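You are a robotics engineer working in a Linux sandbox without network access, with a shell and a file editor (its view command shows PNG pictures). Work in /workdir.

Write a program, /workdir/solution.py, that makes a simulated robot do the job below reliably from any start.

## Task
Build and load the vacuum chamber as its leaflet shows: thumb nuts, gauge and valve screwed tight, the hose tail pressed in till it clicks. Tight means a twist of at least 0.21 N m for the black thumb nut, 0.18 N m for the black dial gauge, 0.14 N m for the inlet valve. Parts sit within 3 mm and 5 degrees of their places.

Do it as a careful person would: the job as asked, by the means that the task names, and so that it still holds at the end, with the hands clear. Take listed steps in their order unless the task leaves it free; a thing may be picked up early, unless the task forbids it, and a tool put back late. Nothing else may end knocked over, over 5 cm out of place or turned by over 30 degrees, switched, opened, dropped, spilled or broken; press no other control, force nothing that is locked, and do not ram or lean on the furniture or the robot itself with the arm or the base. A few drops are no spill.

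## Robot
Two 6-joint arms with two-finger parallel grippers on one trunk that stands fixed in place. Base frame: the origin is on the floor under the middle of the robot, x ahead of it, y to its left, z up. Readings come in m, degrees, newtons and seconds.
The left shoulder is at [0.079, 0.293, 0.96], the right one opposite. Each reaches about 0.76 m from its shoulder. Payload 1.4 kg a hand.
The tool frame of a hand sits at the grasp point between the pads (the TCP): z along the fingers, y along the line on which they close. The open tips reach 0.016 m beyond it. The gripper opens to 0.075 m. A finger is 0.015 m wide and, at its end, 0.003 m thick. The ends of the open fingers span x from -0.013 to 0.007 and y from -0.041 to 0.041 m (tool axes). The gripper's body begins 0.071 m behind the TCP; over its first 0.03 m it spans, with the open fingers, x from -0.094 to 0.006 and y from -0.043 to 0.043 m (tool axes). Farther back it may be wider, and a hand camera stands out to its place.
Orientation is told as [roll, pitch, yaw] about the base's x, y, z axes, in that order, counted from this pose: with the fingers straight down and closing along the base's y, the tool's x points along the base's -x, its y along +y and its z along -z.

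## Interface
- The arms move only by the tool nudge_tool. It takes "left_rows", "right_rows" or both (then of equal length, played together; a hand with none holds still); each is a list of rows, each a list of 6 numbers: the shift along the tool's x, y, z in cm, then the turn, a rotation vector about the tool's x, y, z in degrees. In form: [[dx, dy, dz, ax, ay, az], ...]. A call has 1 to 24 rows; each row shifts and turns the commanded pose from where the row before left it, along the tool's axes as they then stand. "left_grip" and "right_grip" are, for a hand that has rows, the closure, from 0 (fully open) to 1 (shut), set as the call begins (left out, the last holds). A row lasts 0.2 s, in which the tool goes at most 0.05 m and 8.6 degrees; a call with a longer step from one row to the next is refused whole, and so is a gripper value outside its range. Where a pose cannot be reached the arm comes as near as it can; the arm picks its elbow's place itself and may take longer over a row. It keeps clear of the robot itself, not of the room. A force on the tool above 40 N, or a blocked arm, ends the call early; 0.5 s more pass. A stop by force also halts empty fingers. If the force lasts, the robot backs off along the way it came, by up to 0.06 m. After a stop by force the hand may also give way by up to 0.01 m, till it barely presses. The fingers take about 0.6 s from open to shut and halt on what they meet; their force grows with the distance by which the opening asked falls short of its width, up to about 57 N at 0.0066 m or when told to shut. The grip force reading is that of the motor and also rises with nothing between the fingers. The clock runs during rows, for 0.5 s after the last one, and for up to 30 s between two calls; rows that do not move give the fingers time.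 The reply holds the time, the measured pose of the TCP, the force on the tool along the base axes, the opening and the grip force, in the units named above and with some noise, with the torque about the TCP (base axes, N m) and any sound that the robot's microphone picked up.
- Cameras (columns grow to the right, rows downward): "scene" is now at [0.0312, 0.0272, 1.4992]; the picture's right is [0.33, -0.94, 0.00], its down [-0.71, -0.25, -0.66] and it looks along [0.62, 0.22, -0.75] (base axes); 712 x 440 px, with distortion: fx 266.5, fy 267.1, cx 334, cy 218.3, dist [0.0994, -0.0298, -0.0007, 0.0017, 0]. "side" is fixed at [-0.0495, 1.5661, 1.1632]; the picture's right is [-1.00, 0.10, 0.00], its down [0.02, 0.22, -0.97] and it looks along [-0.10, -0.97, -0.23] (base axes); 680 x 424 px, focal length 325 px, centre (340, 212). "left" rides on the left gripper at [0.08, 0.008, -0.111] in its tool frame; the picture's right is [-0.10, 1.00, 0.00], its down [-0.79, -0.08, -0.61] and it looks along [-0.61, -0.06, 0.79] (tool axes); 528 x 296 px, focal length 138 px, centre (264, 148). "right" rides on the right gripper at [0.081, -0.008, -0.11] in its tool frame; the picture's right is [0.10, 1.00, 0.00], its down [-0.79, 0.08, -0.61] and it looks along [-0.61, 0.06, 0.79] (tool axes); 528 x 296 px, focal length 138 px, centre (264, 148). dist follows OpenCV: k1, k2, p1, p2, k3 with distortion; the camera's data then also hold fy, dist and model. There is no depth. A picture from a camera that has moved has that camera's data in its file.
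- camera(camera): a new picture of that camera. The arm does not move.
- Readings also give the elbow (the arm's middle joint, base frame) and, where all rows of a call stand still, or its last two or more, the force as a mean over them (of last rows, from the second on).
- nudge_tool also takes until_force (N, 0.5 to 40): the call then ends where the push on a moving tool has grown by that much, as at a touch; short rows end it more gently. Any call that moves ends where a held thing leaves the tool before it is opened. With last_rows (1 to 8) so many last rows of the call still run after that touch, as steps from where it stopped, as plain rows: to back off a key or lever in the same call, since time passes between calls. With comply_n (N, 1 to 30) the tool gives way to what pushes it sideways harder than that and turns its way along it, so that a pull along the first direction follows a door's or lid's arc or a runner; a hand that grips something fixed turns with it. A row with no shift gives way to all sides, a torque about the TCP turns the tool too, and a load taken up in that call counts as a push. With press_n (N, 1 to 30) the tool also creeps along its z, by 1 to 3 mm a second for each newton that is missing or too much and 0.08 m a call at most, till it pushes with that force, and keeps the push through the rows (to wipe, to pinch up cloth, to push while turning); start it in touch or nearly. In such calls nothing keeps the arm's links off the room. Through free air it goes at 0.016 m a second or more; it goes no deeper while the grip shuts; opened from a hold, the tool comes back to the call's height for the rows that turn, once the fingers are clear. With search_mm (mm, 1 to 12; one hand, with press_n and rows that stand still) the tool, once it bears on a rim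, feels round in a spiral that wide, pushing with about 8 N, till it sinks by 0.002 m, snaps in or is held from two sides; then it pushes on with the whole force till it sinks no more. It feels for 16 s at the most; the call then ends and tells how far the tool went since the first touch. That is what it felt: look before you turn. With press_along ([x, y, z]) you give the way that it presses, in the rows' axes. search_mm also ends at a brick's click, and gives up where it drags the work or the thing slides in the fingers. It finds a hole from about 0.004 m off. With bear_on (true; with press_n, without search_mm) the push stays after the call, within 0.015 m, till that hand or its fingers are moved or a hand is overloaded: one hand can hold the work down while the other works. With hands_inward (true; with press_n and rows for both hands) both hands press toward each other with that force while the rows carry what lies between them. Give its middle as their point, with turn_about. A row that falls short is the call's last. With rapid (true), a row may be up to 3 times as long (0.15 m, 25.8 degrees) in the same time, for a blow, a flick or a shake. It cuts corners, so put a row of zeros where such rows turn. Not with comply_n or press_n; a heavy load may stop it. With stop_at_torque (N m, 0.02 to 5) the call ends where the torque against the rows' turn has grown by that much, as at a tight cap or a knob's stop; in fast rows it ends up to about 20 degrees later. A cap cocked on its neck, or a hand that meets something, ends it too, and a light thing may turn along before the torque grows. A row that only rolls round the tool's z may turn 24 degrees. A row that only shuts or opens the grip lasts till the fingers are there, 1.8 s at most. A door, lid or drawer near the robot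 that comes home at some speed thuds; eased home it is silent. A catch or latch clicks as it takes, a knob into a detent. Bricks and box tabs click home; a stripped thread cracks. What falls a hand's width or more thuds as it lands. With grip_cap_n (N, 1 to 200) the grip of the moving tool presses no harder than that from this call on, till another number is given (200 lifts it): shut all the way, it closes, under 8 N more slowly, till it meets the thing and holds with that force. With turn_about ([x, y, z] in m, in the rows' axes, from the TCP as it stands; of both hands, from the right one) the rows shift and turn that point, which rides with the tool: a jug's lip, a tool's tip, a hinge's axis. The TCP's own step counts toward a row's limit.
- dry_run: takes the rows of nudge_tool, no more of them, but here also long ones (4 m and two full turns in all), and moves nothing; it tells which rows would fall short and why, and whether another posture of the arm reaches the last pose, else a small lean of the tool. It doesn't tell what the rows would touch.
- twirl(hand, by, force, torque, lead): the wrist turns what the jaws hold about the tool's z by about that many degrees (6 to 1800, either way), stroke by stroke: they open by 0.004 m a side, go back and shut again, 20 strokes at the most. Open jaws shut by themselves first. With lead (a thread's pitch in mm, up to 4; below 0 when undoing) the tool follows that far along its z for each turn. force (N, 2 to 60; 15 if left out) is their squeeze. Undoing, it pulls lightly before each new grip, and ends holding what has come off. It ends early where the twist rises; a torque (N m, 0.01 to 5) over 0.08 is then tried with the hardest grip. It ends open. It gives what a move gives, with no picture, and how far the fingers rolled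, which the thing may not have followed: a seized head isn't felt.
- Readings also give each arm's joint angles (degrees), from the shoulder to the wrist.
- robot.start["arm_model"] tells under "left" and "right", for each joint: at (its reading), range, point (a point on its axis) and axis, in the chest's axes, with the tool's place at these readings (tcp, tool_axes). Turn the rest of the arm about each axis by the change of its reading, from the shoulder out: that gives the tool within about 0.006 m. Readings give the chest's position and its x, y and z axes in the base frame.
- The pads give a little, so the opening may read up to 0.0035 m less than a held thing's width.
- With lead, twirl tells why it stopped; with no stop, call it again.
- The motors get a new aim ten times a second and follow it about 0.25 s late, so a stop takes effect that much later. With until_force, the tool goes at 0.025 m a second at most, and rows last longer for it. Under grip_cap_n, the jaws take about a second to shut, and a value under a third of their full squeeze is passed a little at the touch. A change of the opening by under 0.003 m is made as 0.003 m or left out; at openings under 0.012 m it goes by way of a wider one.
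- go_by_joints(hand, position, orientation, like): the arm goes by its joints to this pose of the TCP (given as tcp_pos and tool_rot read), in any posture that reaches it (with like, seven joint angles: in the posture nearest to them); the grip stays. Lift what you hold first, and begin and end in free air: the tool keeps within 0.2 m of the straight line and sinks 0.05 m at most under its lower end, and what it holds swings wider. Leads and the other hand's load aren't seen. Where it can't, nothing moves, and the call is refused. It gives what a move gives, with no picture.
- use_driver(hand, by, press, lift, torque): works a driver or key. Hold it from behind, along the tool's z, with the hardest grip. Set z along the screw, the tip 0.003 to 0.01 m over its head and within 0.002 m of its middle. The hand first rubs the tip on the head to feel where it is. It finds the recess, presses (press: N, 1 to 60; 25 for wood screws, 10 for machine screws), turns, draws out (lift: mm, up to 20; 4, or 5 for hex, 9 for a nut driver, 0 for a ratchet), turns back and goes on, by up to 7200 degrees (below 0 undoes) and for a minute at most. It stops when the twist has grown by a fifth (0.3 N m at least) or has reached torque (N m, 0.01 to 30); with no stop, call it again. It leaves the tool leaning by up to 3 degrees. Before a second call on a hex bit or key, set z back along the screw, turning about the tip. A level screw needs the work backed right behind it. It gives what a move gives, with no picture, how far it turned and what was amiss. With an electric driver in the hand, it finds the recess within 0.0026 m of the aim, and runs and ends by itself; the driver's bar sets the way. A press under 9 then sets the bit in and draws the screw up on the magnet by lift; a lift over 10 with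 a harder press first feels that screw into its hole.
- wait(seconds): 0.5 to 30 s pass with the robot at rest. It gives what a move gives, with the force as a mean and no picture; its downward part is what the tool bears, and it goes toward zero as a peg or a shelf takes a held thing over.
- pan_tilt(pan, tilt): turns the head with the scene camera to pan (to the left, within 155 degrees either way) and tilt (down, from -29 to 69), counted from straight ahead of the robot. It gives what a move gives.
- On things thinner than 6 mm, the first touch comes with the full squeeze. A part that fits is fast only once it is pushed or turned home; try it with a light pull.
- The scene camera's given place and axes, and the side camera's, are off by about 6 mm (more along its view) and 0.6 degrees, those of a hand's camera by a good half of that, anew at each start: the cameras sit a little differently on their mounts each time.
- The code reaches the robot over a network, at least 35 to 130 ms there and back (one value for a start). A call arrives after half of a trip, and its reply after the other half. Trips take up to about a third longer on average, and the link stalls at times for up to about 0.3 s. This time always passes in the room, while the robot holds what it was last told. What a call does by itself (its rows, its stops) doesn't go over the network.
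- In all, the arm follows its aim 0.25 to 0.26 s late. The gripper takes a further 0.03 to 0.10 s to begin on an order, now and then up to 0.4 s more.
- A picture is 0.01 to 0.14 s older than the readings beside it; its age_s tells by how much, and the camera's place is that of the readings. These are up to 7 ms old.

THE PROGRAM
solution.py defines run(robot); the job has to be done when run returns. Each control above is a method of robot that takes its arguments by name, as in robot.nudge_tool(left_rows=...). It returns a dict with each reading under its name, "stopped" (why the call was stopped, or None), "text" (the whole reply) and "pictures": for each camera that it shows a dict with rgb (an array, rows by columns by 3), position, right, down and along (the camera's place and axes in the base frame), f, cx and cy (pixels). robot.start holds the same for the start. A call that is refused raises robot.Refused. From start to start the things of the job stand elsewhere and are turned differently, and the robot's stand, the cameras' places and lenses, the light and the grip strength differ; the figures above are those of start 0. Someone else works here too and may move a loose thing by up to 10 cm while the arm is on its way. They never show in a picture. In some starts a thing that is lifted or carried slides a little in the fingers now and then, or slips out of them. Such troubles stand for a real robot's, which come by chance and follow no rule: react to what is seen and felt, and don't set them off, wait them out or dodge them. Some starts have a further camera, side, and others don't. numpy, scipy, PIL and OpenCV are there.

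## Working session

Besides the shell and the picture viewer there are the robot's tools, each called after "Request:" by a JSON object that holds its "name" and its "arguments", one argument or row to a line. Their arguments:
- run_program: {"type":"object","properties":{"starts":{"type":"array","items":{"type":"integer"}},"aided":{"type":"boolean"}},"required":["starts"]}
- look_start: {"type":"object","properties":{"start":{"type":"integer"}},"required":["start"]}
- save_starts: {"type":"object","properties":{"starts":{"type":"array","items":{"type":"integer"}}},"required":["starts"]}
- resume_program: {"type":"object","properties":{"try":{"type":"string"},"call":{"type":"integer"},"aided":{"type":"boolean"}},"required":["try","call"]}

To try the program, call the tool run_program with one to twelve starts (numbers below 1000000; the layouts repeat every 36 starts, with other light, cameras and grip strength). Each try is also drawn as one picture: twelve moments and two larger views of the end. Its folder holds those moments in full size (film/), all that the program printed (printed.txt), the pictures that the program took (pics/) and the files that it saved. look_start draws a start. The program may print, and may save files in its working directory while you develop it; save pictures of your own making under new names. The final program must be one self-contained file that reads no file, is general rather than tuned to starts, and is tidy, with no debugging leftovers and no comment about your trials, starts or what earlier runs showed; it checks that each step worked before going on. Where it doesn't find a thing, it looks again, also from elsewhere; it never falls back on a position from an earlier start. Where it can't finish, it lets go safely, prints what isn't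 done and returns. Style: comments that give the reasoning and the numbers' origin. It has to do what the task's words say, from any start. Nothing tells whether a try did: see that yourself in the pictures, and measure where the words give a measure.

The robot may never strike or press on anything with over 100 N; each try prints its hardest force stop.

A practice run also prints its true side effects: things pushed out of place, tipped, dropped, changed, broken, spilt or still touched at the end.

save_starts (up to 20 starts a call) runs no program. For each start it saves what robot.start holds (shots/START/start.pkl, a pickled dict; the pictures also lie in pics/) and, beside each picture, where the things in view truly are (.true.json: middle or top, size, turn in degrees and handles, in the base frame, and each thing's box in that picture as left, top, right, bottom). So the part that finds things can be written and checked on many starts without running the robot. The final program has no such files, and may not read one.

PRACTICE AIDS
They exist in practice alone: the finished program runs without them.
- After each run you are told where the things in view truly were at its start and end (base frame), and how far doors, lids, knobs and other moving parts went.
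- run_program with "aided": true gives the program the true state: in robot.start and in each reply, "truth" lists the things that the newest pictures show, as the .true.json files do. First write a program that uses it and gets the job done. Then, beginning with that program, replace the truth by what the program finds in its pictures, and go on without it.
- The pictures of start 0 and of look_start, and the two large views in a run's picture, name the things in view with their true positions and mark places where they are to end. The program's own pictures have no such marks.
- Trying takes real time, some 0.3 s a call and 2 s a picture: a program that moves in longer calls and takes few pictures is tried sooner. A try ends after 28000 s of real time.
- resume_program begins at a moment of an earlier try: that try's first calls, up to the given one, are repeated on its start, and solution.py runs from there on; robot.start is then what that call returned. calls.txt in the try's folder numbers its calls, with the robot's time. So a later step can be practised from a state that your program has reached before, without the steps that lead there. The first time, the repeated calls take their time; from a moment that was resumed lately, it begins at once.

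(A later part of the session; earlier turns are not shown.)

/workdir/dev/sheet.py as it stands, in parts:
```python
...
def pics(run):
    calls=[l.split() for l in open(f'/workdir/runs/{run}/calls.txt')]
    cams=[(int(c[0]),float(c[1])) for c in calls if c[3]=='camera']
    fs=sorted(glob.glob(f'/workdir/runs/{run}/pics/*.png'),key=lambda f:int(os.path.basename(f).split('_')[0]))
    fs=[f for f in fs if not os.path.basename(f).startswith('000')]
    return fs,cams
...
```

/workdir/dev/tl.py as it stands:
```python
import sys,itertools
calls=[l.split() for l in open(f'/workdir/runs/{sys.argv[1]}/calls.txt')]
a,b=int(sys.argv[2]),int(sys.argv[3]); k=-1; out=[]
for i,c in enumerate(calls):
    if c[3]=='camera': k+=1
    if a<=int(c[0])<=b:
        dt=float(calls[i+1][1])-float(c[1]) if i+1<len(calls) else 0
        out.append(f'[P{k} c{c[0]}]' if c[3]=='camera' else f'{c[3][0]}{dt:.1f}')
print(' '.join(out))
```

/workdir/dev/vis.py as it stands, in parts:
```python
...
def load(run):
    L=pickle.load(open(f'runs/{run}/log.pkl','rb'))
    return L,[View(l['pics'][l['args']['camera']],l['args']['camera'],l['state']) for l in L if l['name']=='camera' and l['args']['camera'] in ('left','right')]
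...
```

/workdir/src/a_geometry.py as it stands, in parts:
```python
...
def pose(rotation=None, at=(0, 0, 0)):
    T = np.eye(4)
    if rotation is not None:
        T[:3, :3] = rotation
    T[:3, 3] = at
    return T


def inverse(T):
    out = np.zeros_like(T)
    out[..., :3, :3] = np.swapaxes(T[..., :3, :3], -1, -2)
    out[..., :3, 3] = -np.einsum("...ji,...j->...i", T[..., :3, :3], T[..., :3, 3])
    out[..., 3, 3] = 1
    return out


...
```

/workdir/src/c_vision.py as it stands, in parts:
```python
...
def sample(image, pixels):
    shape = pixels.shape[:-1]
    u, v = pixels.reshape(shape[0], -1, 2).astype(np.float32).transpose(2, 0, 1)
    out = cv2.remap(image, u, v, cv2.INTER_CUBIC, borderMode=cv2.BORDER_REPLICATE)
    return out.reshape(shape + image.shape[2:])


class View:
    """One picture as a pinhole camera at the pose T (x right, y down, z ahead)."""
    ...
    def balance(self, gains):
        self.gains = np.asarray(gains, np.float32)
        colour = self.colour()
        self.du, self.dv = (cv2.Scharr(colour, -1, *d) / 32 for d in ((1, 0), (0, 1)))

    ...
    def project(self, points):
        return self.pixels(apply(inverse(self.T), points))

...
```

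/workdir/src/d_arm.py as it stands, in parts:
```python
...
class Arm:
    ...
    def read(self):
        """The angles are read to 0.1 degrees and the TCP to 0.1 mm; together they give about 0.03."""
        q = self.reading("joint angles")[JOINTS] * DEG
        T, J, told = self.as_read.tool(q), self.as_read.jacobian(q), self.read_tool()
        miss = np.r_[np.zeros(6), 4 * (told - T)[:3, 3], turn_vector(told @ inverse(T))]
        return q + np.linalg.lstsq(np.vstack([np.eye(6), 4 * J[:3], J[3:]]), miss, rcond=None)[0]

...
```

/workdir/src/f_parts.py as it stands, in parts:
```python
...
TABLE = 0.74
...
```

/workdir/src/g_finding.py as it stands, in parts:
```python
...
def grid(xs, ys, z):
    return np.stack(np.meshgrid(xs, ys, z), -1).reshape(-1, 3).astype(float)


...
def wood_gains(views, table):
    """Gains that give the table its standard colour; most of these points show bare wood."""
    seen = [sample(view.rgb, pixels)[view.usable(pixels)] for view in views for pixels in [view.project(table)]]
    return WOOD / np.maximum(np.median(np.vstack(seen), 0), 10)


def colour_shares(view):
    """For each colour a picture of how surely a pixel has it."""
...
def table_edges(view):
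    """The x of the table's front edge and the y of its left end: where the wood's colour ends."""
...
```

View /tmp/m.png

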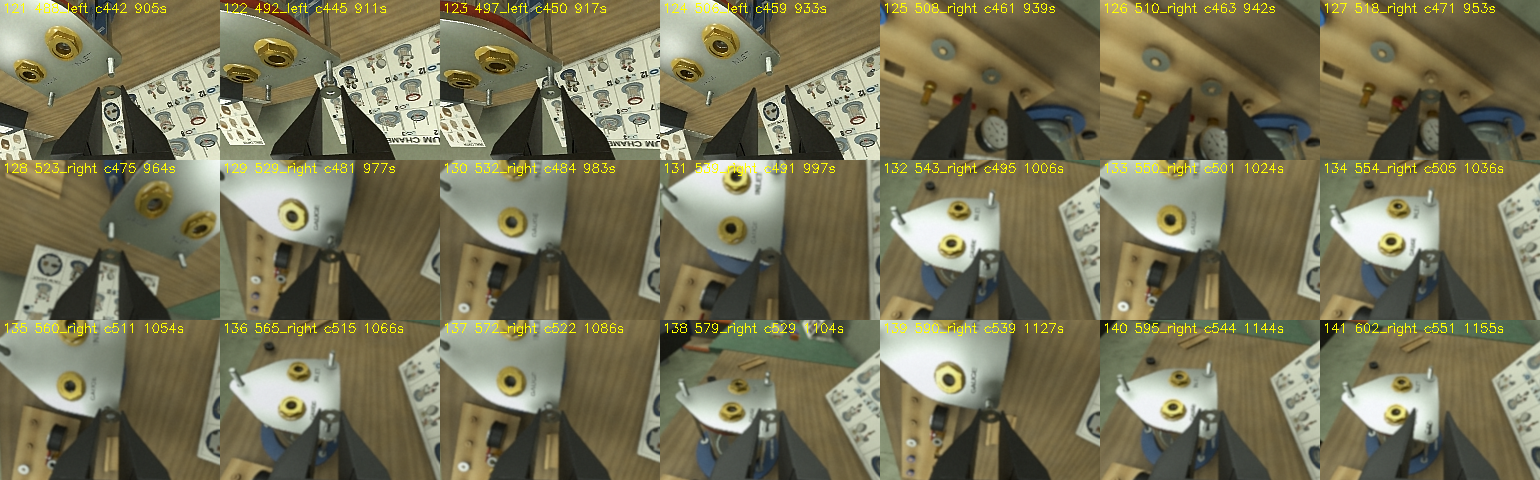

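View /tmp/a.png

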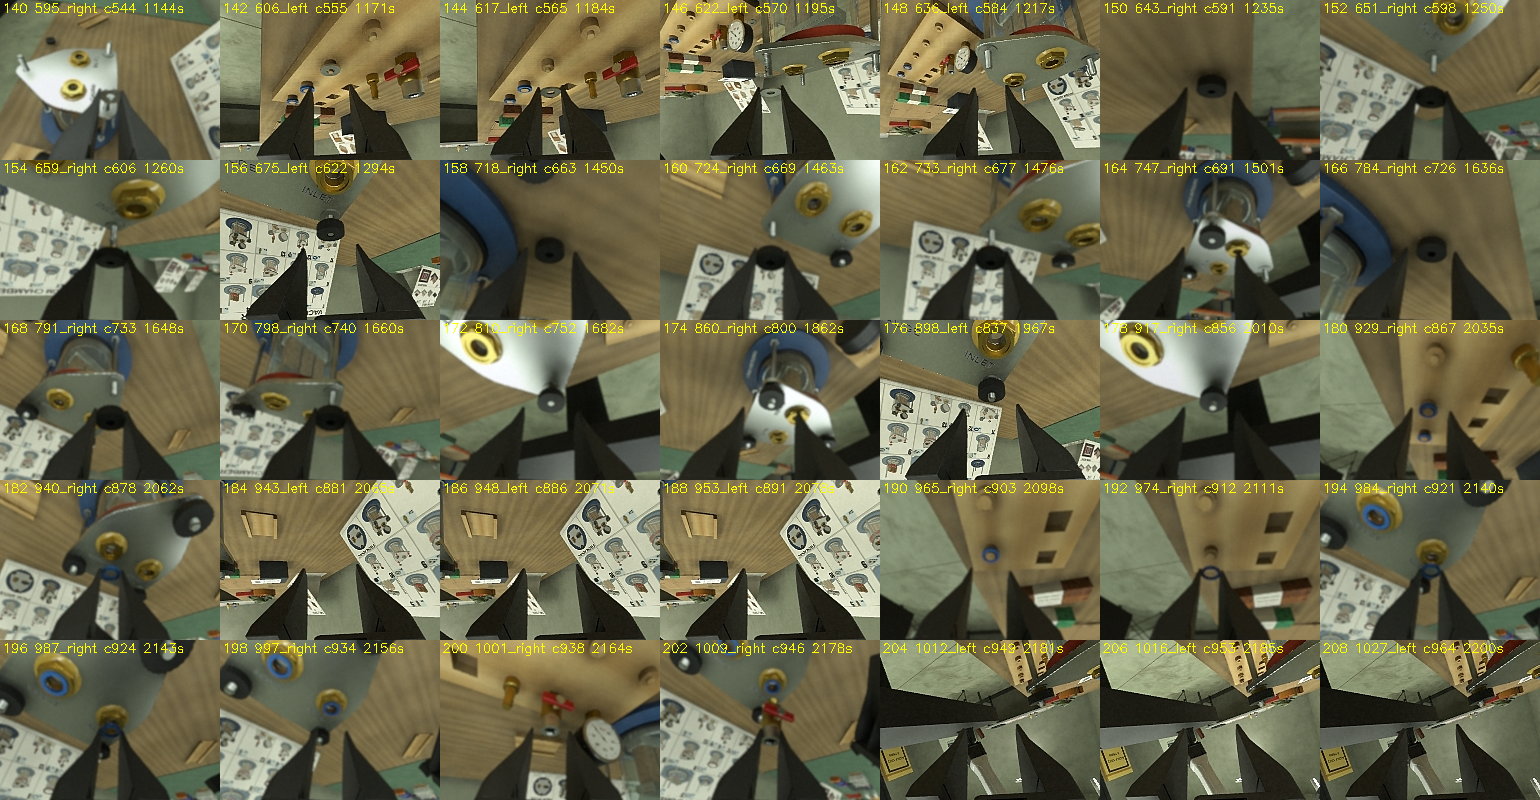

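```bash
cd /workdir && python dev/sheet.py 049_start122 "range(112,468,9)" 8 "(110,10,418,220)" 0.64 2>&1 | tail -1; cat > dev/q1.py <<'E'
exec(open('dev/lib.py').read()); from sheet import pics
def pic_view(f):
    j=json.load(open(f[:-4]+'.json')); j['rgb']=cv2.imread(f)[...,::-1].copy(); return View(j)
def mount(side):
    s=1 if side=='left' else -1
    R=np.array([[-.1*s,1,0],[-.79,-.08*s,-.61],[-.61,-.06*s,.79]]).T; U,_,V=np.linalg.svd(R); return pose(U@V,(.0805,.008*s,-.1105))
if __name__=='__main__':
  fs,cams=pics('049_start119')
  for i in range(127,142):
    v=pic_view(fs[i]); T=v.T@inverse(mount('right')); print(i,(T[:3,3]*1000).round(),'z',T[:3,2].round(2),'y',T[:3,1].round(2))
E
python dev/q1.py; grep -h -B3 -A1 -i thud runs/04[67]_*/notes.txt | cut -c1-110 | grep -iE "thud|CHECK" | head -20; sed -n '/^def yaw_of/,/^$/p;/^def tilt_of/,/^$/p' src/a_geometry.py
```

```text
470 470
127 [ 335. -190.  807.] z [ 0.34  0.09 -0.94] y [-0.4   0.92 -0.05]
128 [491. -72. 940.] z [ 0.35  0.11 -0.93] y [-0.42  0.91 -0.05]
129 [489. -73. 938.] z [ 0.05  0.09 -0.99] y [0.99 0.1  0.06]
130 [488. -82. 932.] z [ 0.06  0.38 -0.92] y [0.99 0.09 0.1 ]
131 [487. -85. 919.] z [ 0.02  0.62 -0.78] y [0.99 0.09 0.09]
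132 [485. -85. 915.] z [-0.02  0.88 -0.47] y [0.99 0.07 0.1 ]
133 [490. -84. 934.] z [ 0.06  0.38 -0.92] y [0.99 0.09 0.11]
134 [485. -87. 915.] z [-0.01  0.88 -0.48] y [0.99 0.06 0.1 ]
135 [490. -77. 934.] z [ 0.06  0.38 -0.92] y [0.99 0.09 0.1 ]
136 [484. -82. 915.] z [-0.01  0.88 -0.47] y [0.99 0.07 0.1 ]
137 [490. -83. 934.] z [ 0.07  0.37 -0.92] y [0.99 0.09 0.11]
138 [484. -95. 916.] z [-0.02  0.98 -0.22] y [0.99 0.04 0.11]
139 [490. -70. 935.] z [ 0.09  0.1  -0.99] y [0.99 0.1  0.1 ]
140 [484. -93. 924.] z [-0.01  0.92 -0.38] y [0.99 0.05 0.11]
141 [482. -92. 932.] z [-0.02  0.93 -0.38] y [1.   0.05 0.08]
1029    ~ heard: thud
def yaw_of(T):
    return np.arctan2(T[1, 0] - T[0, 1], T[0, 0] + T[1, 1])

def tilt_of(T):
    return np.arccos(np.clip(T[2, 2], -1, 1))
```

View /tmp/m.png

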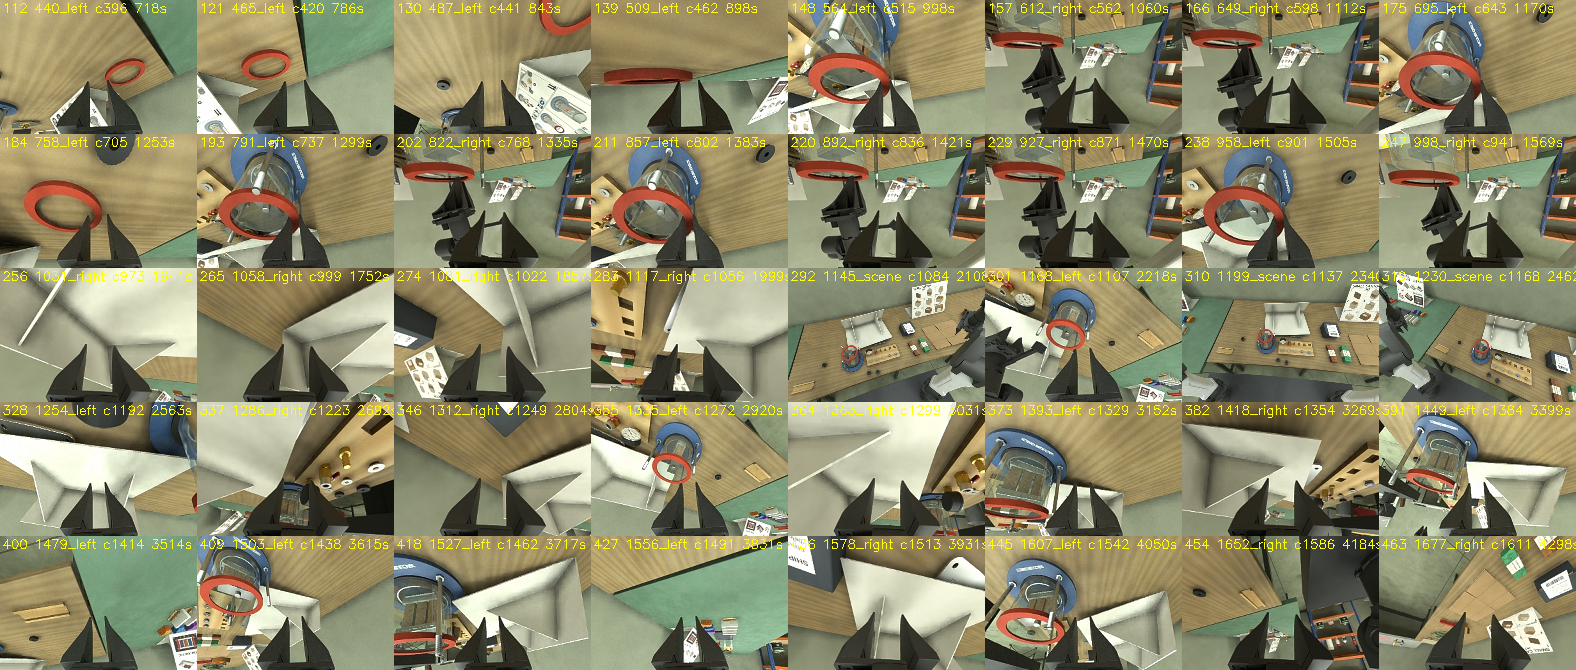

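```bash
cd /workdir && python dev/sheet.py 049_start122 "list(range(100,132))+[134,137,139,140]" 6 "(0,0,528,296)" 0.5 2>&1 | tail -1; python dev/tl.py 049_start122 350 470; grep -n -i "leaflet" src/*.py | cut -c1-170; for f in runs/04[4-7]_*/notes.txt; do awk -v f=$f '/PLAN/{k=$3} /SLID/{getline n; print f,k,n} /under/&&(k=="washer"||k=="nut"){print f,k,$0}' $f; done | grep -E "washer|nut|ring" | cut -c6-140
```

```text
470 470
[P99 c350] n0.0 [P100 c352] n0.1 [P101 c354] n1.0 n2.2 n1.1 n2.4 n0.1 [P102 c360] n2.3 n5.7 n5.8 n1.7 n0.1 [P103 c366] n0.9 n1.0 n2.2 n2.6 n3.0 n0.1 [P104 c373] [P105 c374] n2.0 n0.1 [P106 c377] [P107 c378] n1.8 n0.8 n1.2 n4.1 n0.1 [P108 c384] [P109 c385] n1.0 n0.1 [P110 c388] n2.4 n0.7 n5.5 n1.0 n0.2 [P111 c394] n0.0 [P112 c396] n1.0 p0.1 [P113 c399] n0.1 [P114 c401] n0.1 [P115 c403] n0.0 [P116 c405] n0.1 [P117 c407] n0.1 [P118 c409] n3.0 n0.0 [P119 c412] n2.2 n5.5 n1.3 n0.1 [P120 c417] n1.6 n0.0 [P121 c420] n1.3 p0.0 [P122 c423] [P123 c424] p0.1 [P124 c426] n1.1 n0.1 [P125 c429] n3.7 n0.0 [P126 c432] n0.0 [P127 c434] n0.0 [P128 c436] n5.4 n0.1 [P129 c439] n0.1 [P130 c441] n3.2 n0.0 [P131 c444] n0.0 [P132 c446] n0.1 [P133 c448] n0.0 [P134 c450] n0.0 [P135 c452] n0.1 [P136 c454] n2.6 n0.0 [P137 c457] n0.7 g0.1 [P138 c460] n0.1 [P139 c462] n2.0 n1.8 n1.7 n1.8 n2.5 n2.0 n0.0 [P140 c470]
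src/a_geometry.py:1:"""Builds and loads the vacuum chamber in its leaflet's order.
src/e_calibration.py:9:    """SIFT on the picture as it would look straight down, and square to the leaflets."""
src/n_job.py:4:# The job, in the leaflet's order.
045_start79/notes.txt ring  858     held [ 2.24 -0.14 -4.65] [-0.14 16.74  0.02] 0.65 0.15 0.42 19.00
045_start86/notes.txt washer  521     held [-0.11 -0.12 -5.63] [ -0.02 -23.9   -0.  ] 0.65 0.45 0.69 19.20
045_start86/notes.txt washer  524     held [-0.53  0.06 -0.64] [0.04 0.31 0.03] 0.73 0.45 0.57 19.20
045_start90/notes.txt washer  472     held [-0.18 -0.1  -6.05] [ -0.02 -16.18  -0.  ] 0.71 0.52 0.66 19.40
045_start90/notes.txt washer  478     held [-0.59  0.09 -6.  ] [-0.03  7.8  -0.02] 0.78 0.36 0.64 19.40
046_start26/notes.txt washer  603     held [ 0.27  0.05 -4.06] [ -0.01 -15.88  -0.  ] 0.76 0.62 0.70 20.00
046_start27/notes.txt washer  495     held [ 0.32 -0.04 -3.86] [ -0.01 -16.17  -0.  ] 0.76 0.61 0.66 20.80
047_start113/notes.txt washer  543     held [-0.14  0.03 -3.35] [  0.01 -24.45   0.01] 0.62 0.37 0.71 20.50
```

View /tmp/m.png

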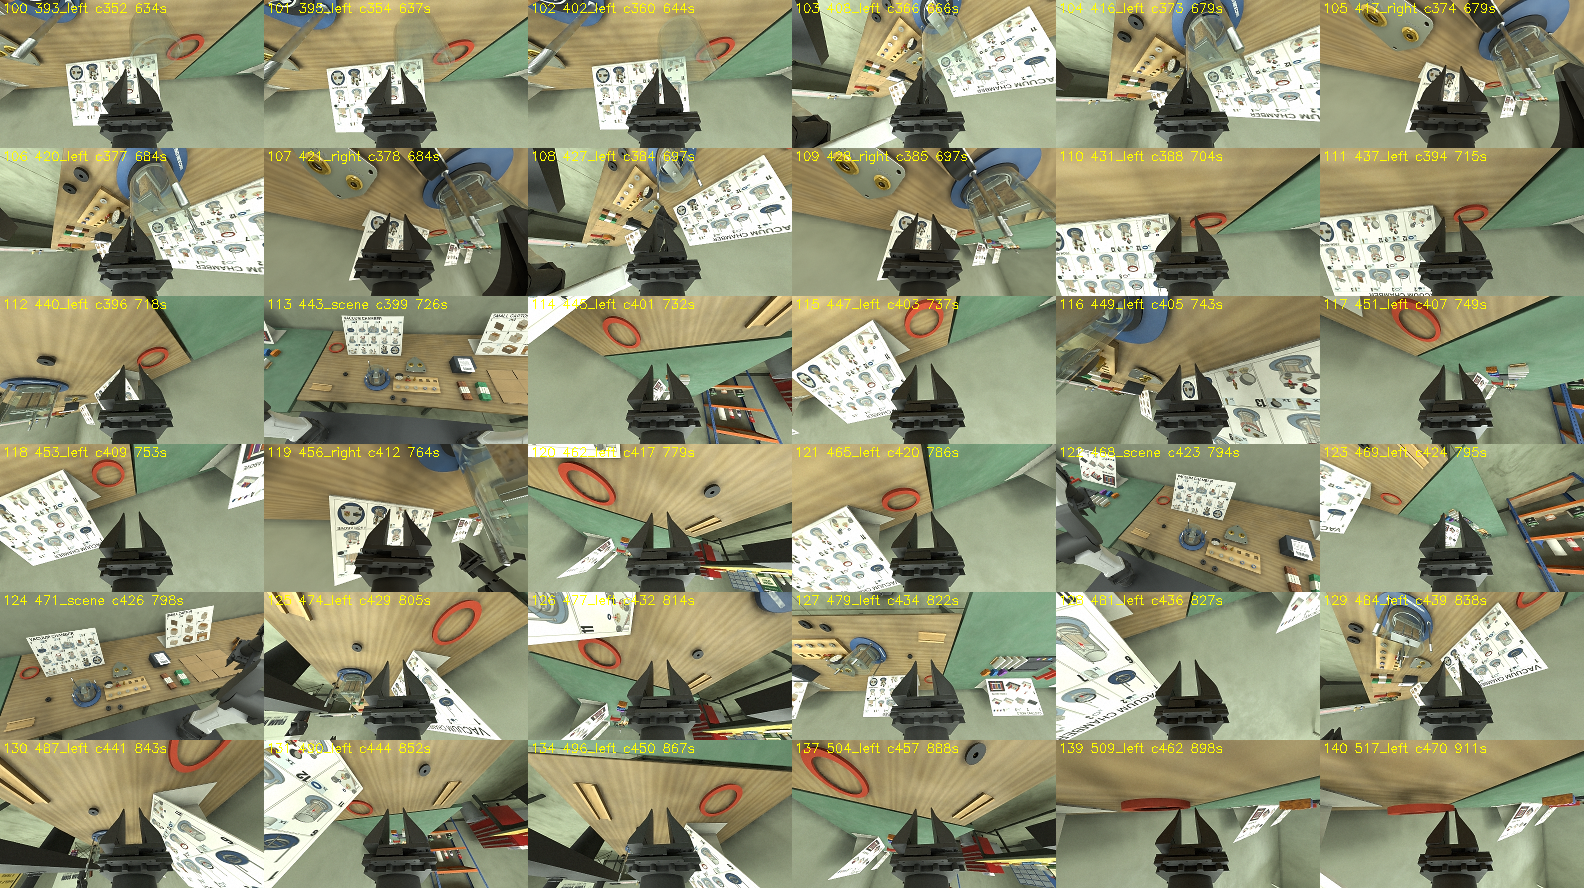

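```bash
cd /workdir && sed -n '/^class Space/,/^def /p' src/h_planning.py | grep -v '#dev'; grep -n "WORKSPACE\|self.front\|left_end" src/*.py | cut -c1-170; sed -n '/^class Cell/,/    def look(/p' src/i_cell.py | grep -v '#dev'; sed -n '/        q = np.vstack(\[arm.q, arm.chain.solve/,$p' src/i_cell.py | grep -v '#dev'; python - <<'E'
import json,glob
f=glob.glob('/workdir/shots/14/pics/*scene*.true.json')+glob.glob('/workdir/shots/14/*scene*.true.json'); d=json.load(open(f[0])); print(f,[t['name'] if 'name' in t else t for t in (d if isinstance(d,list) else d['things'])][16:], len(glob.glob('/workdir/shots/*')))
E
```

```text
class Space:
    """What one arm has to keep clear of: the table, the trunk, the things, and the other arm in some postures."""

    def __init__(self, arm, things, other=None, postures=None):
        self.arm, self.things, self.other = arm, list(things) + [Thing("trunk", np.eye(4), TRUNK)], None
        if other:
            middles, radii = arm_balls(other, np.array([other.q] if postures is None else postures), other.opening)
            kept = (radii > 4 * MM) | (np.arange(len(radii)) % 4 == 0)
            self.other = middles[:, kept].reshape(-1, 3), np.tile(radii[kept], len(middles))

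    def gaps(self, q, opening, far=0.03):
        """Each ball's gap to the nearest obstacle, up to `far`."""
        if len(q) > 30 and q.ndim == 2:  # by halves, to spare memory
            return np.vstack([self.gaps(half, opening, far) for half in np.array_split(q, 2)])
        middles, radii = arm_balls(self.arm, q, opening)
        points, radii = middles.reshape(-1, 3), np.broadcast_to(radii, middles.shape[:-1]).ravel()
        gap = np.minimum(points[:, 2] - TABLE - radii, far)
        for thing in self.things:
            reach = apply(thing.T, thing.corners)
            near = np.all((points > reach.min(0) - (far + radii)[:, None])
                          & (points < reach.max(0) + (far + radii)[:, None]), 1)
            if near.any():
                gap[near] = np.minimum(gap[near], thing.distance(points[near], far + radii[near]) - radii[near])
        if self.other:
            near = (((radii > 4 * MM) | (np.arange(len(radii)) % middles.shape[-2] % 4 == 0))
                    & np.all((points > self.other[0].min(0) - 0.15) & (points < self.other[0].max(0) + 0.15), 1))
            # The robot's own guard bends a move that brings the arms within a few centimetres.
            between = (cdist(points[near], self.other[0]) - self.other[1]).min(1) - radii[near] - 0.025
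            gap[near] = np.minimum(gap[near], between)
        return gap.reshape(middles.shape[:-1])

    def clearance(self, q, opening):
        return self.gaps(q, opening).min(-1)

    def crowding(self, q, opening):
        """0 with room all round; grows as the links, the fingertips or the rest of the hand come near things."""
        hand = hand_balls(self.arm.chain.sign, opening)
        back = np.r_[np.full(LINK_BALLS, 0.3), norm(hand[:, [0, 2]] - [0, 0.015])]
        gaps = self.gaps(q, opening)[..., :len(back)]
        share = np.clip(gaps / np.minimum(2 * MM + 0.11 * back, 0.025), 0.01, 1)
        return sum(1 / share[..., (back >= low) & (back < high)].min(-1) - 1
                   for low, high in ((0, 0.02), (0.02, 0.06), (0.06, 0.29), (0.29, 1)))

    def leg(self, a, b):
        count = int(np.abs((b - a) * [0.6, 0.6, 0.5, 0.3, 0.2, 0.15]).sum() / 0.015) + 2
        return np.linspace(a, b, count)

    def route(self, start, goal, opening, margin, least_x):
        """Joint angles from start to goal with `margin` all round; near its ends, with what these have."""
        ends = self.chain_points(np.array([start, goal]))
        at_ends = self.gaps(np.array([start, goal]), opening) - 1.5 * MM

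        def clear(a, b):
            path = self.leg(a, b)
            points = self.chain_points(path)
            gone = norm(points[:, None] - ends).max(-1)
            wanted = np.minimum((at_ends + (0.15 if margin > 0.01 else 0.03) * gone[..., None]).min(1), margin)
            return points[:, 0, 0].min() > min(least_x, *ends[:, 0, 0]) - 0.02 and np.all(self.gaps(path, opening) >= wanted)

        def taut(corners):
            for _ in range(24):  # cut corners, so that a load is carried no higher than it has to be
                k, (back, on) = random.integers(1, len(corners) - 1), random.uniform(0.15, 1, 2)
                cut = [corners[k] + share * (corners[k + way] - corners[k]) for way, share in ((-1, back), (1, on))]
                if clear(*cut):
                    corners[k:k + 1] = cut
            return np.vstack([self.leg(a, b) for a, b in zip(corners, corners[1:])])

        if clear(start, goal):
            return self.leg(start, goal)
        random = np.random.default_rng(0)
        trees = [[start]], [[goal]]
        for attempt in range(240):
            tree, other = trees[attempt % 2], trees[1 - attempt % 2]
            branch = tree[0] if attempt < 40 else tree[random.integers(len(tree))]
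            via = self.higher(branch[-1], other[0][0], random)
            if via is not None and clear(branch[-1], via):
                tree.append(branch + [via])
                for far_branch in sorted(other, key=lambda b: len(b) + norm(b[-1] - via))[:4]:
                    if clear(via, far_branch[-1]):
                        return taut((tree[-1] + far_branch[::-1])[::1 - 2 * (attempt % 2)])
        return None

    def chain_points(self, q):
        T = self.arm.chain.tool(q)
        return np.stack([T[..., :3, 3], T[..., :3, :3] @ np.array([0.087, 0, -0.119]) + T[..., :3, 3]], -2)

    def higher(self, q, toward, random):
        """A random posture above q; the hand tips outward where it has to, to get that high."""
        chain = self.arm.chain
        if random.random() < 0.4:
            q = q + random.uniform(0, 0.6) * (toward - q) + random.normal(0, 8 * DEG, 6)
        T = chain.tool(q)
        out = unit((T[:3, 3] - chain.root) * [1, 1, 0])
        by = random.uniform(0.03, 0.2) * (EZ + np.r_[random.normal(0, 0.25, 2), 0] * (random.random() < 0.5))
        by -= random.uniform(0, 0.12) * out * (random.random() < 0.3)
        for tip in np.arange(0, 50, 10) * DEG:
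            via = chain.solve(pose(turn(tip * np.cross(out, EZ)) @ T[:3, :3], T[:3, 3] + by))
            if self.arm.room(via) > 2 * DEG:
                return via
        return None
src/i_cell.py:13:WORKSPACE = (0.15, -0.45), (0.92, 0.72)
src/i_cell.py:29:        self.front = self.left_end = None  # the table's edges
src/i_cell.py:58:            least_x = self.front + 0.08 if arm.held and margin > 0.01 else -np.inf
src/i_cell.py:235:        self.first_views, (self.front, self.left_end) = views, table_edges(views[0])
src/i_cell.py:238:        front, left_end = table_edges(views[0])
src/i_cell.py:239:        found, table = [], ((front, WORKSPACE[0][1]), (WORKSPACE[1][0], left_end))
src/ib_seeking.py:96:        low, high = WORKSPACE
src/ib_seeking.py:97:        xs, ys = (np.arange(a, b, SEARCH_STEP) for a, b in zip((self.front, low[1]), (high[0], self.left_end)))
src/l_arranging.py:24:        nearest = max(self.front + size + 0.01, 0.29)  # any nearer, the hand meets the trunk
src/l_arranging.py:25:        spots = grid(np.arange(nearest, 0.68, 0.01), np.arange(-0.3, self.left_end - size, 0.01), TABLE)
src/l_arranging.py:97:            if (gaps >= np.minimum(gaps[0], 0.01) - MM).all() and (corners + way)[:, 0].min() > self.front:
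src/l_arranging.py:149:        sites = np.vstack([start, grid(np.arange(self.front + 0.095, 0.6, 0.01), np.arange(-0.02, 0.22, 0.01), TABLE)])
class Cell:
    def __init__(self, robot):
        self.link = Link(robot)
        self.arms = [Arm(self.link, side) for side in ("left", "right")]
        self.things, self.gains, self.head_error, self.random = [], {}, np.eye(4), np.random.default_rng(0)
        self.front = self.left_end = None  # the table's edges
        self.first_views = []

    def all(self, kind):
        return [thing for thing in self.things if thing.kind == kind]

    def one(self, kind):
        return self.all(kind)[0]

    def other(self, arm):
        return self.arms[arm is self.arms[0]]

    def standing(self, but=()):
        return [t for t in self.things if t not in but and all(t is not arm.held for arm in self.arms)]

    # ----- getting about

    def posture(self, arm, place):
        at, *angles = place
        heading, lean, roll = np.array(angles) * DEG * [arm.chain.sign, 1, arm.chain.sign]
        return arm.chain.solve(pose(hand_axes(heading, lean, roll), np.array(at) * [1, arm.chain.sign, 1]))

    def go(self, arm, q, pace=0.03, may_park=True):
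        """Go round the things with a wide margin; failing that, with the other arm parked, or with a narrow one.

        A load is kept well over the table, where it can be taken up again if it slips.
        """
        arm.realign()
        for margin in (0.018, 0.018, 0.008) if may_park else (0.018, 0.008):
            least_x = self.front + 0.08 if arm.held and margin > 0.01 else -np.inf
            path = Space(arm, self.standing(), self.other(arm)).route(arm.q, q, arm.opening, margin, least_x)
            if path is not None:
                return arm.follow(arm.timed(path, pace))
            if may_park:
                self.park(self.other(arm))
        raise Failed(f"no clear way for the {arm.side} arm")

    def arrive(self, arm, q):
        """Go to where fine work begins. On some earlier way, the robot's own guard may have shifted the aim unnoticed."""
        self.go(arm, q)
        arm.astray = not arm.at_ease
        arm.realign()

    def park(self, arm):
        q = self.posture(arm, PARKED)
        if norm(q - arm.q) > 10 * DEG:
            self.go(arm, q, 0.035, False)

    def make_room(self, arm, postures):
        """Park the other arm if it stands near these postures."""
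        other = self.other(arm)
        if Space(other, [], arm, postures).clearance(other.q, other.opening) < 0.012:
            self.park(other)

    # ----- looking

    def look(self, arm=None):
        q = np.vstack([arm.q, arm.chain.solve(poses)])
        stay = np.arange(len(q)) == 0
        able = arm.room(q) > 3 * DEG
        q, stay = q[able], stay[able]
        cameras = arm.chain.tool(q) @ arm.mount
        seen = (points - cameras[:, None, :3, 3]) @ cameras[:, :3, :3]
        slopes = seen[..., :2] / np.maximum(seen[..., 2:], 0.01)
        # The picture spans slopes of 1.9 by 1.07; its own fingers fill the half with y over 0.
        inside = (np.abs(slopes[..., 0]) < 1.7) & (slopes[..., 1] > -0.98) & (slopes[..., 1] < -0.08)
        sight, other_sight = (unit(middle - T[..., :3, 3]) for T in (cameras, camera))
        merit = inside.mean(1) ** 2 * norm(np.cross(sight, other_sight)) / (norm(seen.mean(1)) + 0.05) * (1 + 0.3 * stay)
        some = np.argsort(-merit)[:500]
        clearance = Space(arm, self.standing(), worker, postures).clearance(q[some], arm.opening)
        some = some[clearance > 0.015][:80]
        tool = worker.tool if postures is None else worker.chain.tool(postures[0])
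        hiding = [(hand_solids(worker.opening, worker.chain.sign), tool)] + [
            (t.solids, t.T) for t in self.standing([sought])
            if t.kind in ("base", "tray", "lid", "gauge", "valve", "blank", "sinker") and norm(t.T[:2, 3] - middle[:2]) < 0.25]
        for k in some:
            merit[k] *= unhidden(points, cameras[k, :3, 3], hiding).mean()
        for k in sorted(some, key=lambda k: -merit[k])[:5]:
            try:
                if not stay[k]:
                    self.go(arm, q[k], may_park=False)
                return bool(merit[k] > 0.3)
            except Failed:
                continue
        return False

    # ----- the first look round

    def survey(self):
        # Until the things are found, all up to the rods' height counts as taken.
        self.things = [Thing("unknown", np.eye(4), [box((170, 900), (-900, 900), (700, 915))])]
        views = [self.look_over()]
        for arm in self.arms:
            for place in SURVEY:
                self.go(arm, self.posture(arm, place), 0.035)
                views.append(self.look(arm))
            self.park(arm)
        self.take_stock(views)

    def take_stock(self, views):
        for arm in (None, *self.arms):
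            own = [view for view in views if view.arm is arm]
            gains = wood_gains(own, grid(np.arange(0.36, 0.66, 0.01), np.arange(-0.1, 0.5, 0.01), TABLE))
            self.gains[arm.side if arm else "scene"] = gains
            for view in own:
                view.balance(gains)
        calibration = Calibration(self.arms, views)
        self.head_error = calibration.head_error
        self.find_parts(views)
        level = [thing for thing in self.things if thing.kind not in ("tube", "tray")]
        calibration.level(level, [TABLE + PAINT[thing.kind][0] * MM for thing in level])
        self.head_error = calibration.head_error
        for thing in self.things:
            T = flat(*thing.T[:2, 3], TABLE + PAINT[thing.kind][0] * MM, yaw_of(thing.T))
            thing.T = Fit(nearest_views(views, T), thing.solids, T, (6, 6, 0.3, 0.05, 0.05, 3), self.hiding(thing),
                          reaches=(5, 4, 3, 2, 1.5, 1.5)).T
        tray, gasket, lid = self.one("tray"), self.one("black gasket"), self.one("lid")
        self.things += [*tray_parts(tray), Thing("clutter", tray.T), Thing("battens", flat(*gasket.T[:2, 3], TABLE)),
                        Thing("stand", flat(*lid.T[:2, 3], TABLE, yaw_of(lid.T)))]
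        self.first_views, (self.front, self.left_end) = views, table_edges(views[0])

    def find_parts(self, views):
        front, left_end = table_edges(views[0])
        found, table = [], ((front, WORKSPACE[0][1]), (WORKSPACE[1][0], left_end))
        for kind in PAINT:
            count = COUNTS.get(kind, 1)
            known = found + [part for tray in found if tray.kind == "tray" for part in tray_parts(tray)]
            fits = search(views, kind, *table, known, count)
            for turn_number in range(1, len(HEAD_TURNS)):
                if len(fits) < count:
                    fits = search([self.look_over(turn_number)] + views[1:], kind, *table, known, count)
            for view in views[1:]:
                if len(fits) < count:
                    fits += search([view] + [v for v in views if v is not view], kind, *table,
                                   known + [Thing(kind, fit.T) for fit in fits], count - len(fits))
            if len(fits) < count:
                raise Failed(f"the {kind} was not found")
            found += [Thing(kind, fit.T) for fit in fits]
        self.things = found
['/workdir/shots/14/pics/000_scene.true.json'] [] 24
```

```bash
cd /workdir && sed -n '/^def table_edges/,/^def /p' src/g_finding.py; grep -n '"clutter"' src/f_parts.py; cat > dev/q2.py <<'E'
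__name__='x'; exec(open('dev/q1.py').read())
ims=[]
for run in sorted(glob.glob('runs/04[679]_*')):
    fs,_=pics(run[5:]); v=pic_view(fs[0]); v.arm=None
    v.balance(wood_gains([v],grid(np.arange(0.36, 0.66, 0.01), np.arange(-0.1, 0.5, 0.01), TABLE))); fr,le=table_edges(v)
    xs,ys=np.arange(.15,1.3,.005),np.arange(-.8,.9,.005); P=grid(xs,ys,TABLE).reshape(len(ys),len(xs),3)
    uv=v.project(P); sh=colour_shares(v); w=sample(sh['white']+sh['grey']+sh['haze'],uv)
    sel=(ys>le-.45)&(ys<le-.15); prof=(w[sel]>.5).mean(0); k=np.flatnonzero((prof>.7)&(xs>.6))
    x0=xs[k[0]] if len(k) else np.nan; col=np.flatnonzero((w[:,k[0]+1:k[0]+5].mean(1)>.5)&(ys>-.1)&(ys<le)) if len(k) else [0]
    print(run[9:],'front %.3f left %.3f leaflet x %.3f  rel %.3f  y rel %.3f %.3f'%(fr,le,x0,x0-fr,ys[col[0]]-le,ys[col[-1]]-le))
    ims.append(sample(v.rgb,uv).astype(np.uint8).transpose(1,0,2)[::-1,::-1,::-1])
os.remove('/tmp/m.png'); cv2.imwrite('/tmp/m.png',np.vstack([np.hstack(ims[k:k+4]) for k in (0,8,16)]))
E
OMP_NUM_THREADS=1 python dev/q2.py
```

```text
def table_edges(view):
    """The x of the table's front edge and the y of its left end: where the wood's colour ends."""
    view.shares = view.shares or colour_shares(view)
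    xs, ys = np.arange(0.1, 0.6, 4 * MM), np.arange(-0.3, 0.9, 4 * MM)
    pixels = view.project(grid(xs, ys, TABLE)).reshape(len(ys), len(xs), 2)
    wood = (sample(view.shares["wood"] + view.shares["pale"], pixels) > 0.7) & view.usable(pixels)
    front = np.argmax(wood[ys < 0.35].mean(0) > 0.55)
    return xs[front], ys[np.flatnonzero(wood[:, front + 2:].mean(1) > 0.5)[-1]]
106:    "clutter": [box((190, 600), (-60, 130), (0, 45)), box((170, 600), (130, 400), (0, 100))],  # right of the tray
start24 front 0.248 left 0.524 leaflet x 0.705  rel 0.457  y rel -0.549 -0.139
start25 front 0.252 left 0.544 leaflet x 0.715  rel 0.463  y rel -0.484 -0.179
start26 front 0.216 left 0.600 leaflet x 0.670  rel 0.454  y rel -0.660 -0.235
start27 front 0.312 left 0.592 leaflet x 1.045  rel 0.733  y rel -0.692 -0.002
start28 front 0.268 left 0.472 leaflet x 0.980  rel 0.712  y rel -0.572 -0.002
start29 front 0.228 left 0.480 leaflet x 0.675  rel 0.447  y rel -0.545 -0.150
start30 front 0.272 left 0.572 leaflet x 0.725  rel 0.453  y rel -0.672 -0.172
start31 front 0.324 left 0.628 leaflet x 0.920  rel 0.596  y rel -0.713 -0.233
start32 front 0.356 left 0.512 leaflet x 0.810  rel 0.454  y rel -0.472 -0.192
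start33 front 0.216 left 0.492 leaflet x 0.645  rel 0.429  y rel -0.502 -0.222
start34 front 0.204 left 0.576 leaflet x 0.645  rel 0.441  y rel -0.661 -0.231
start108 front 0.304 left 0.564 leaflet x 0.795  rel 0.491  y rel -0.614 -0.184
start109 front 0.228 left 0.580 leaflet x 0.715  rel 0.487  y rel -0.680 -0.235
start110 front 0.364 left 0.568 leaflet x 0.805  rel 0.441  y rel -0.668 -0.163
start111 front 0.364 left 0.472 leaflet x 0.805  rel 0.441  y rel -0.557 -0.137
start112 front 0.260 left 0.544 leaflet x 0.710  rel 0.450  y rel -0.644 -0.164
start113 front 0.312 left 0.480 leaflet x 0.750  rel 0.438  y rel -0.580 -0.210
start114 front 0.320 left 0.528 leaflet x 0.800  rel 0.480  y rel -0.628 -0.218
start115 front 0.364 left 0.588 leaflet x 1.100  rel 0.736  y rel -0.688 -0.003
start116 front 0.356 left 0.572 leaflet x 0.790  rel 0.434  y rel -0.587 -0.197
start117 front 0.236 left 0.584 leaflet x 0.725  rel 0.489  y rel -0.659 -0.234
start35 front 0.312 left 0.560 leaflet x 0.775  rel 0.463  y rel -0.650 -0.175
start118 front 0.316 left 0.580 leaflet x 0.790  rel 0.474  y rel -0.680 -0.295
start119 front 0.272 left 0.532 leaflet x 0.910  rel 0.638  y rel -0.632 -0.237
start120 front 0.372 left 0.576 leaflet x 0.800  rel 0.428  y rel -0.586 -0.156
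start121 front 0.356 left 0.584 leaflet x 1.065  rel 0.709  y rel -0.684 -0.234
start122 front 0.276 left 0.572 leaflet x 0.695  rel 0.419  y rel -0.622 -0.157
start123 front 0.312 left 0.604 leaflet x 0.740  rel 0.428  y rel -0.524 -0.134
start124 front 0.264 left 0.540 leaflet x 0.705  rel 0.441  y rel -0.640 -0.205
start125 front 0.320 left 0.432 leaflet x 0.775  rel 0.455  y rel -0.532 -0.162
start126 front 0.208 left 0.532 leaflet x 0.845  rel 0.637  y rel -0.632 -0.237
start127 front 0.364 left 0.472 leaflet x 0.815  rel 0.451  y rel -0.572 -0.177
```

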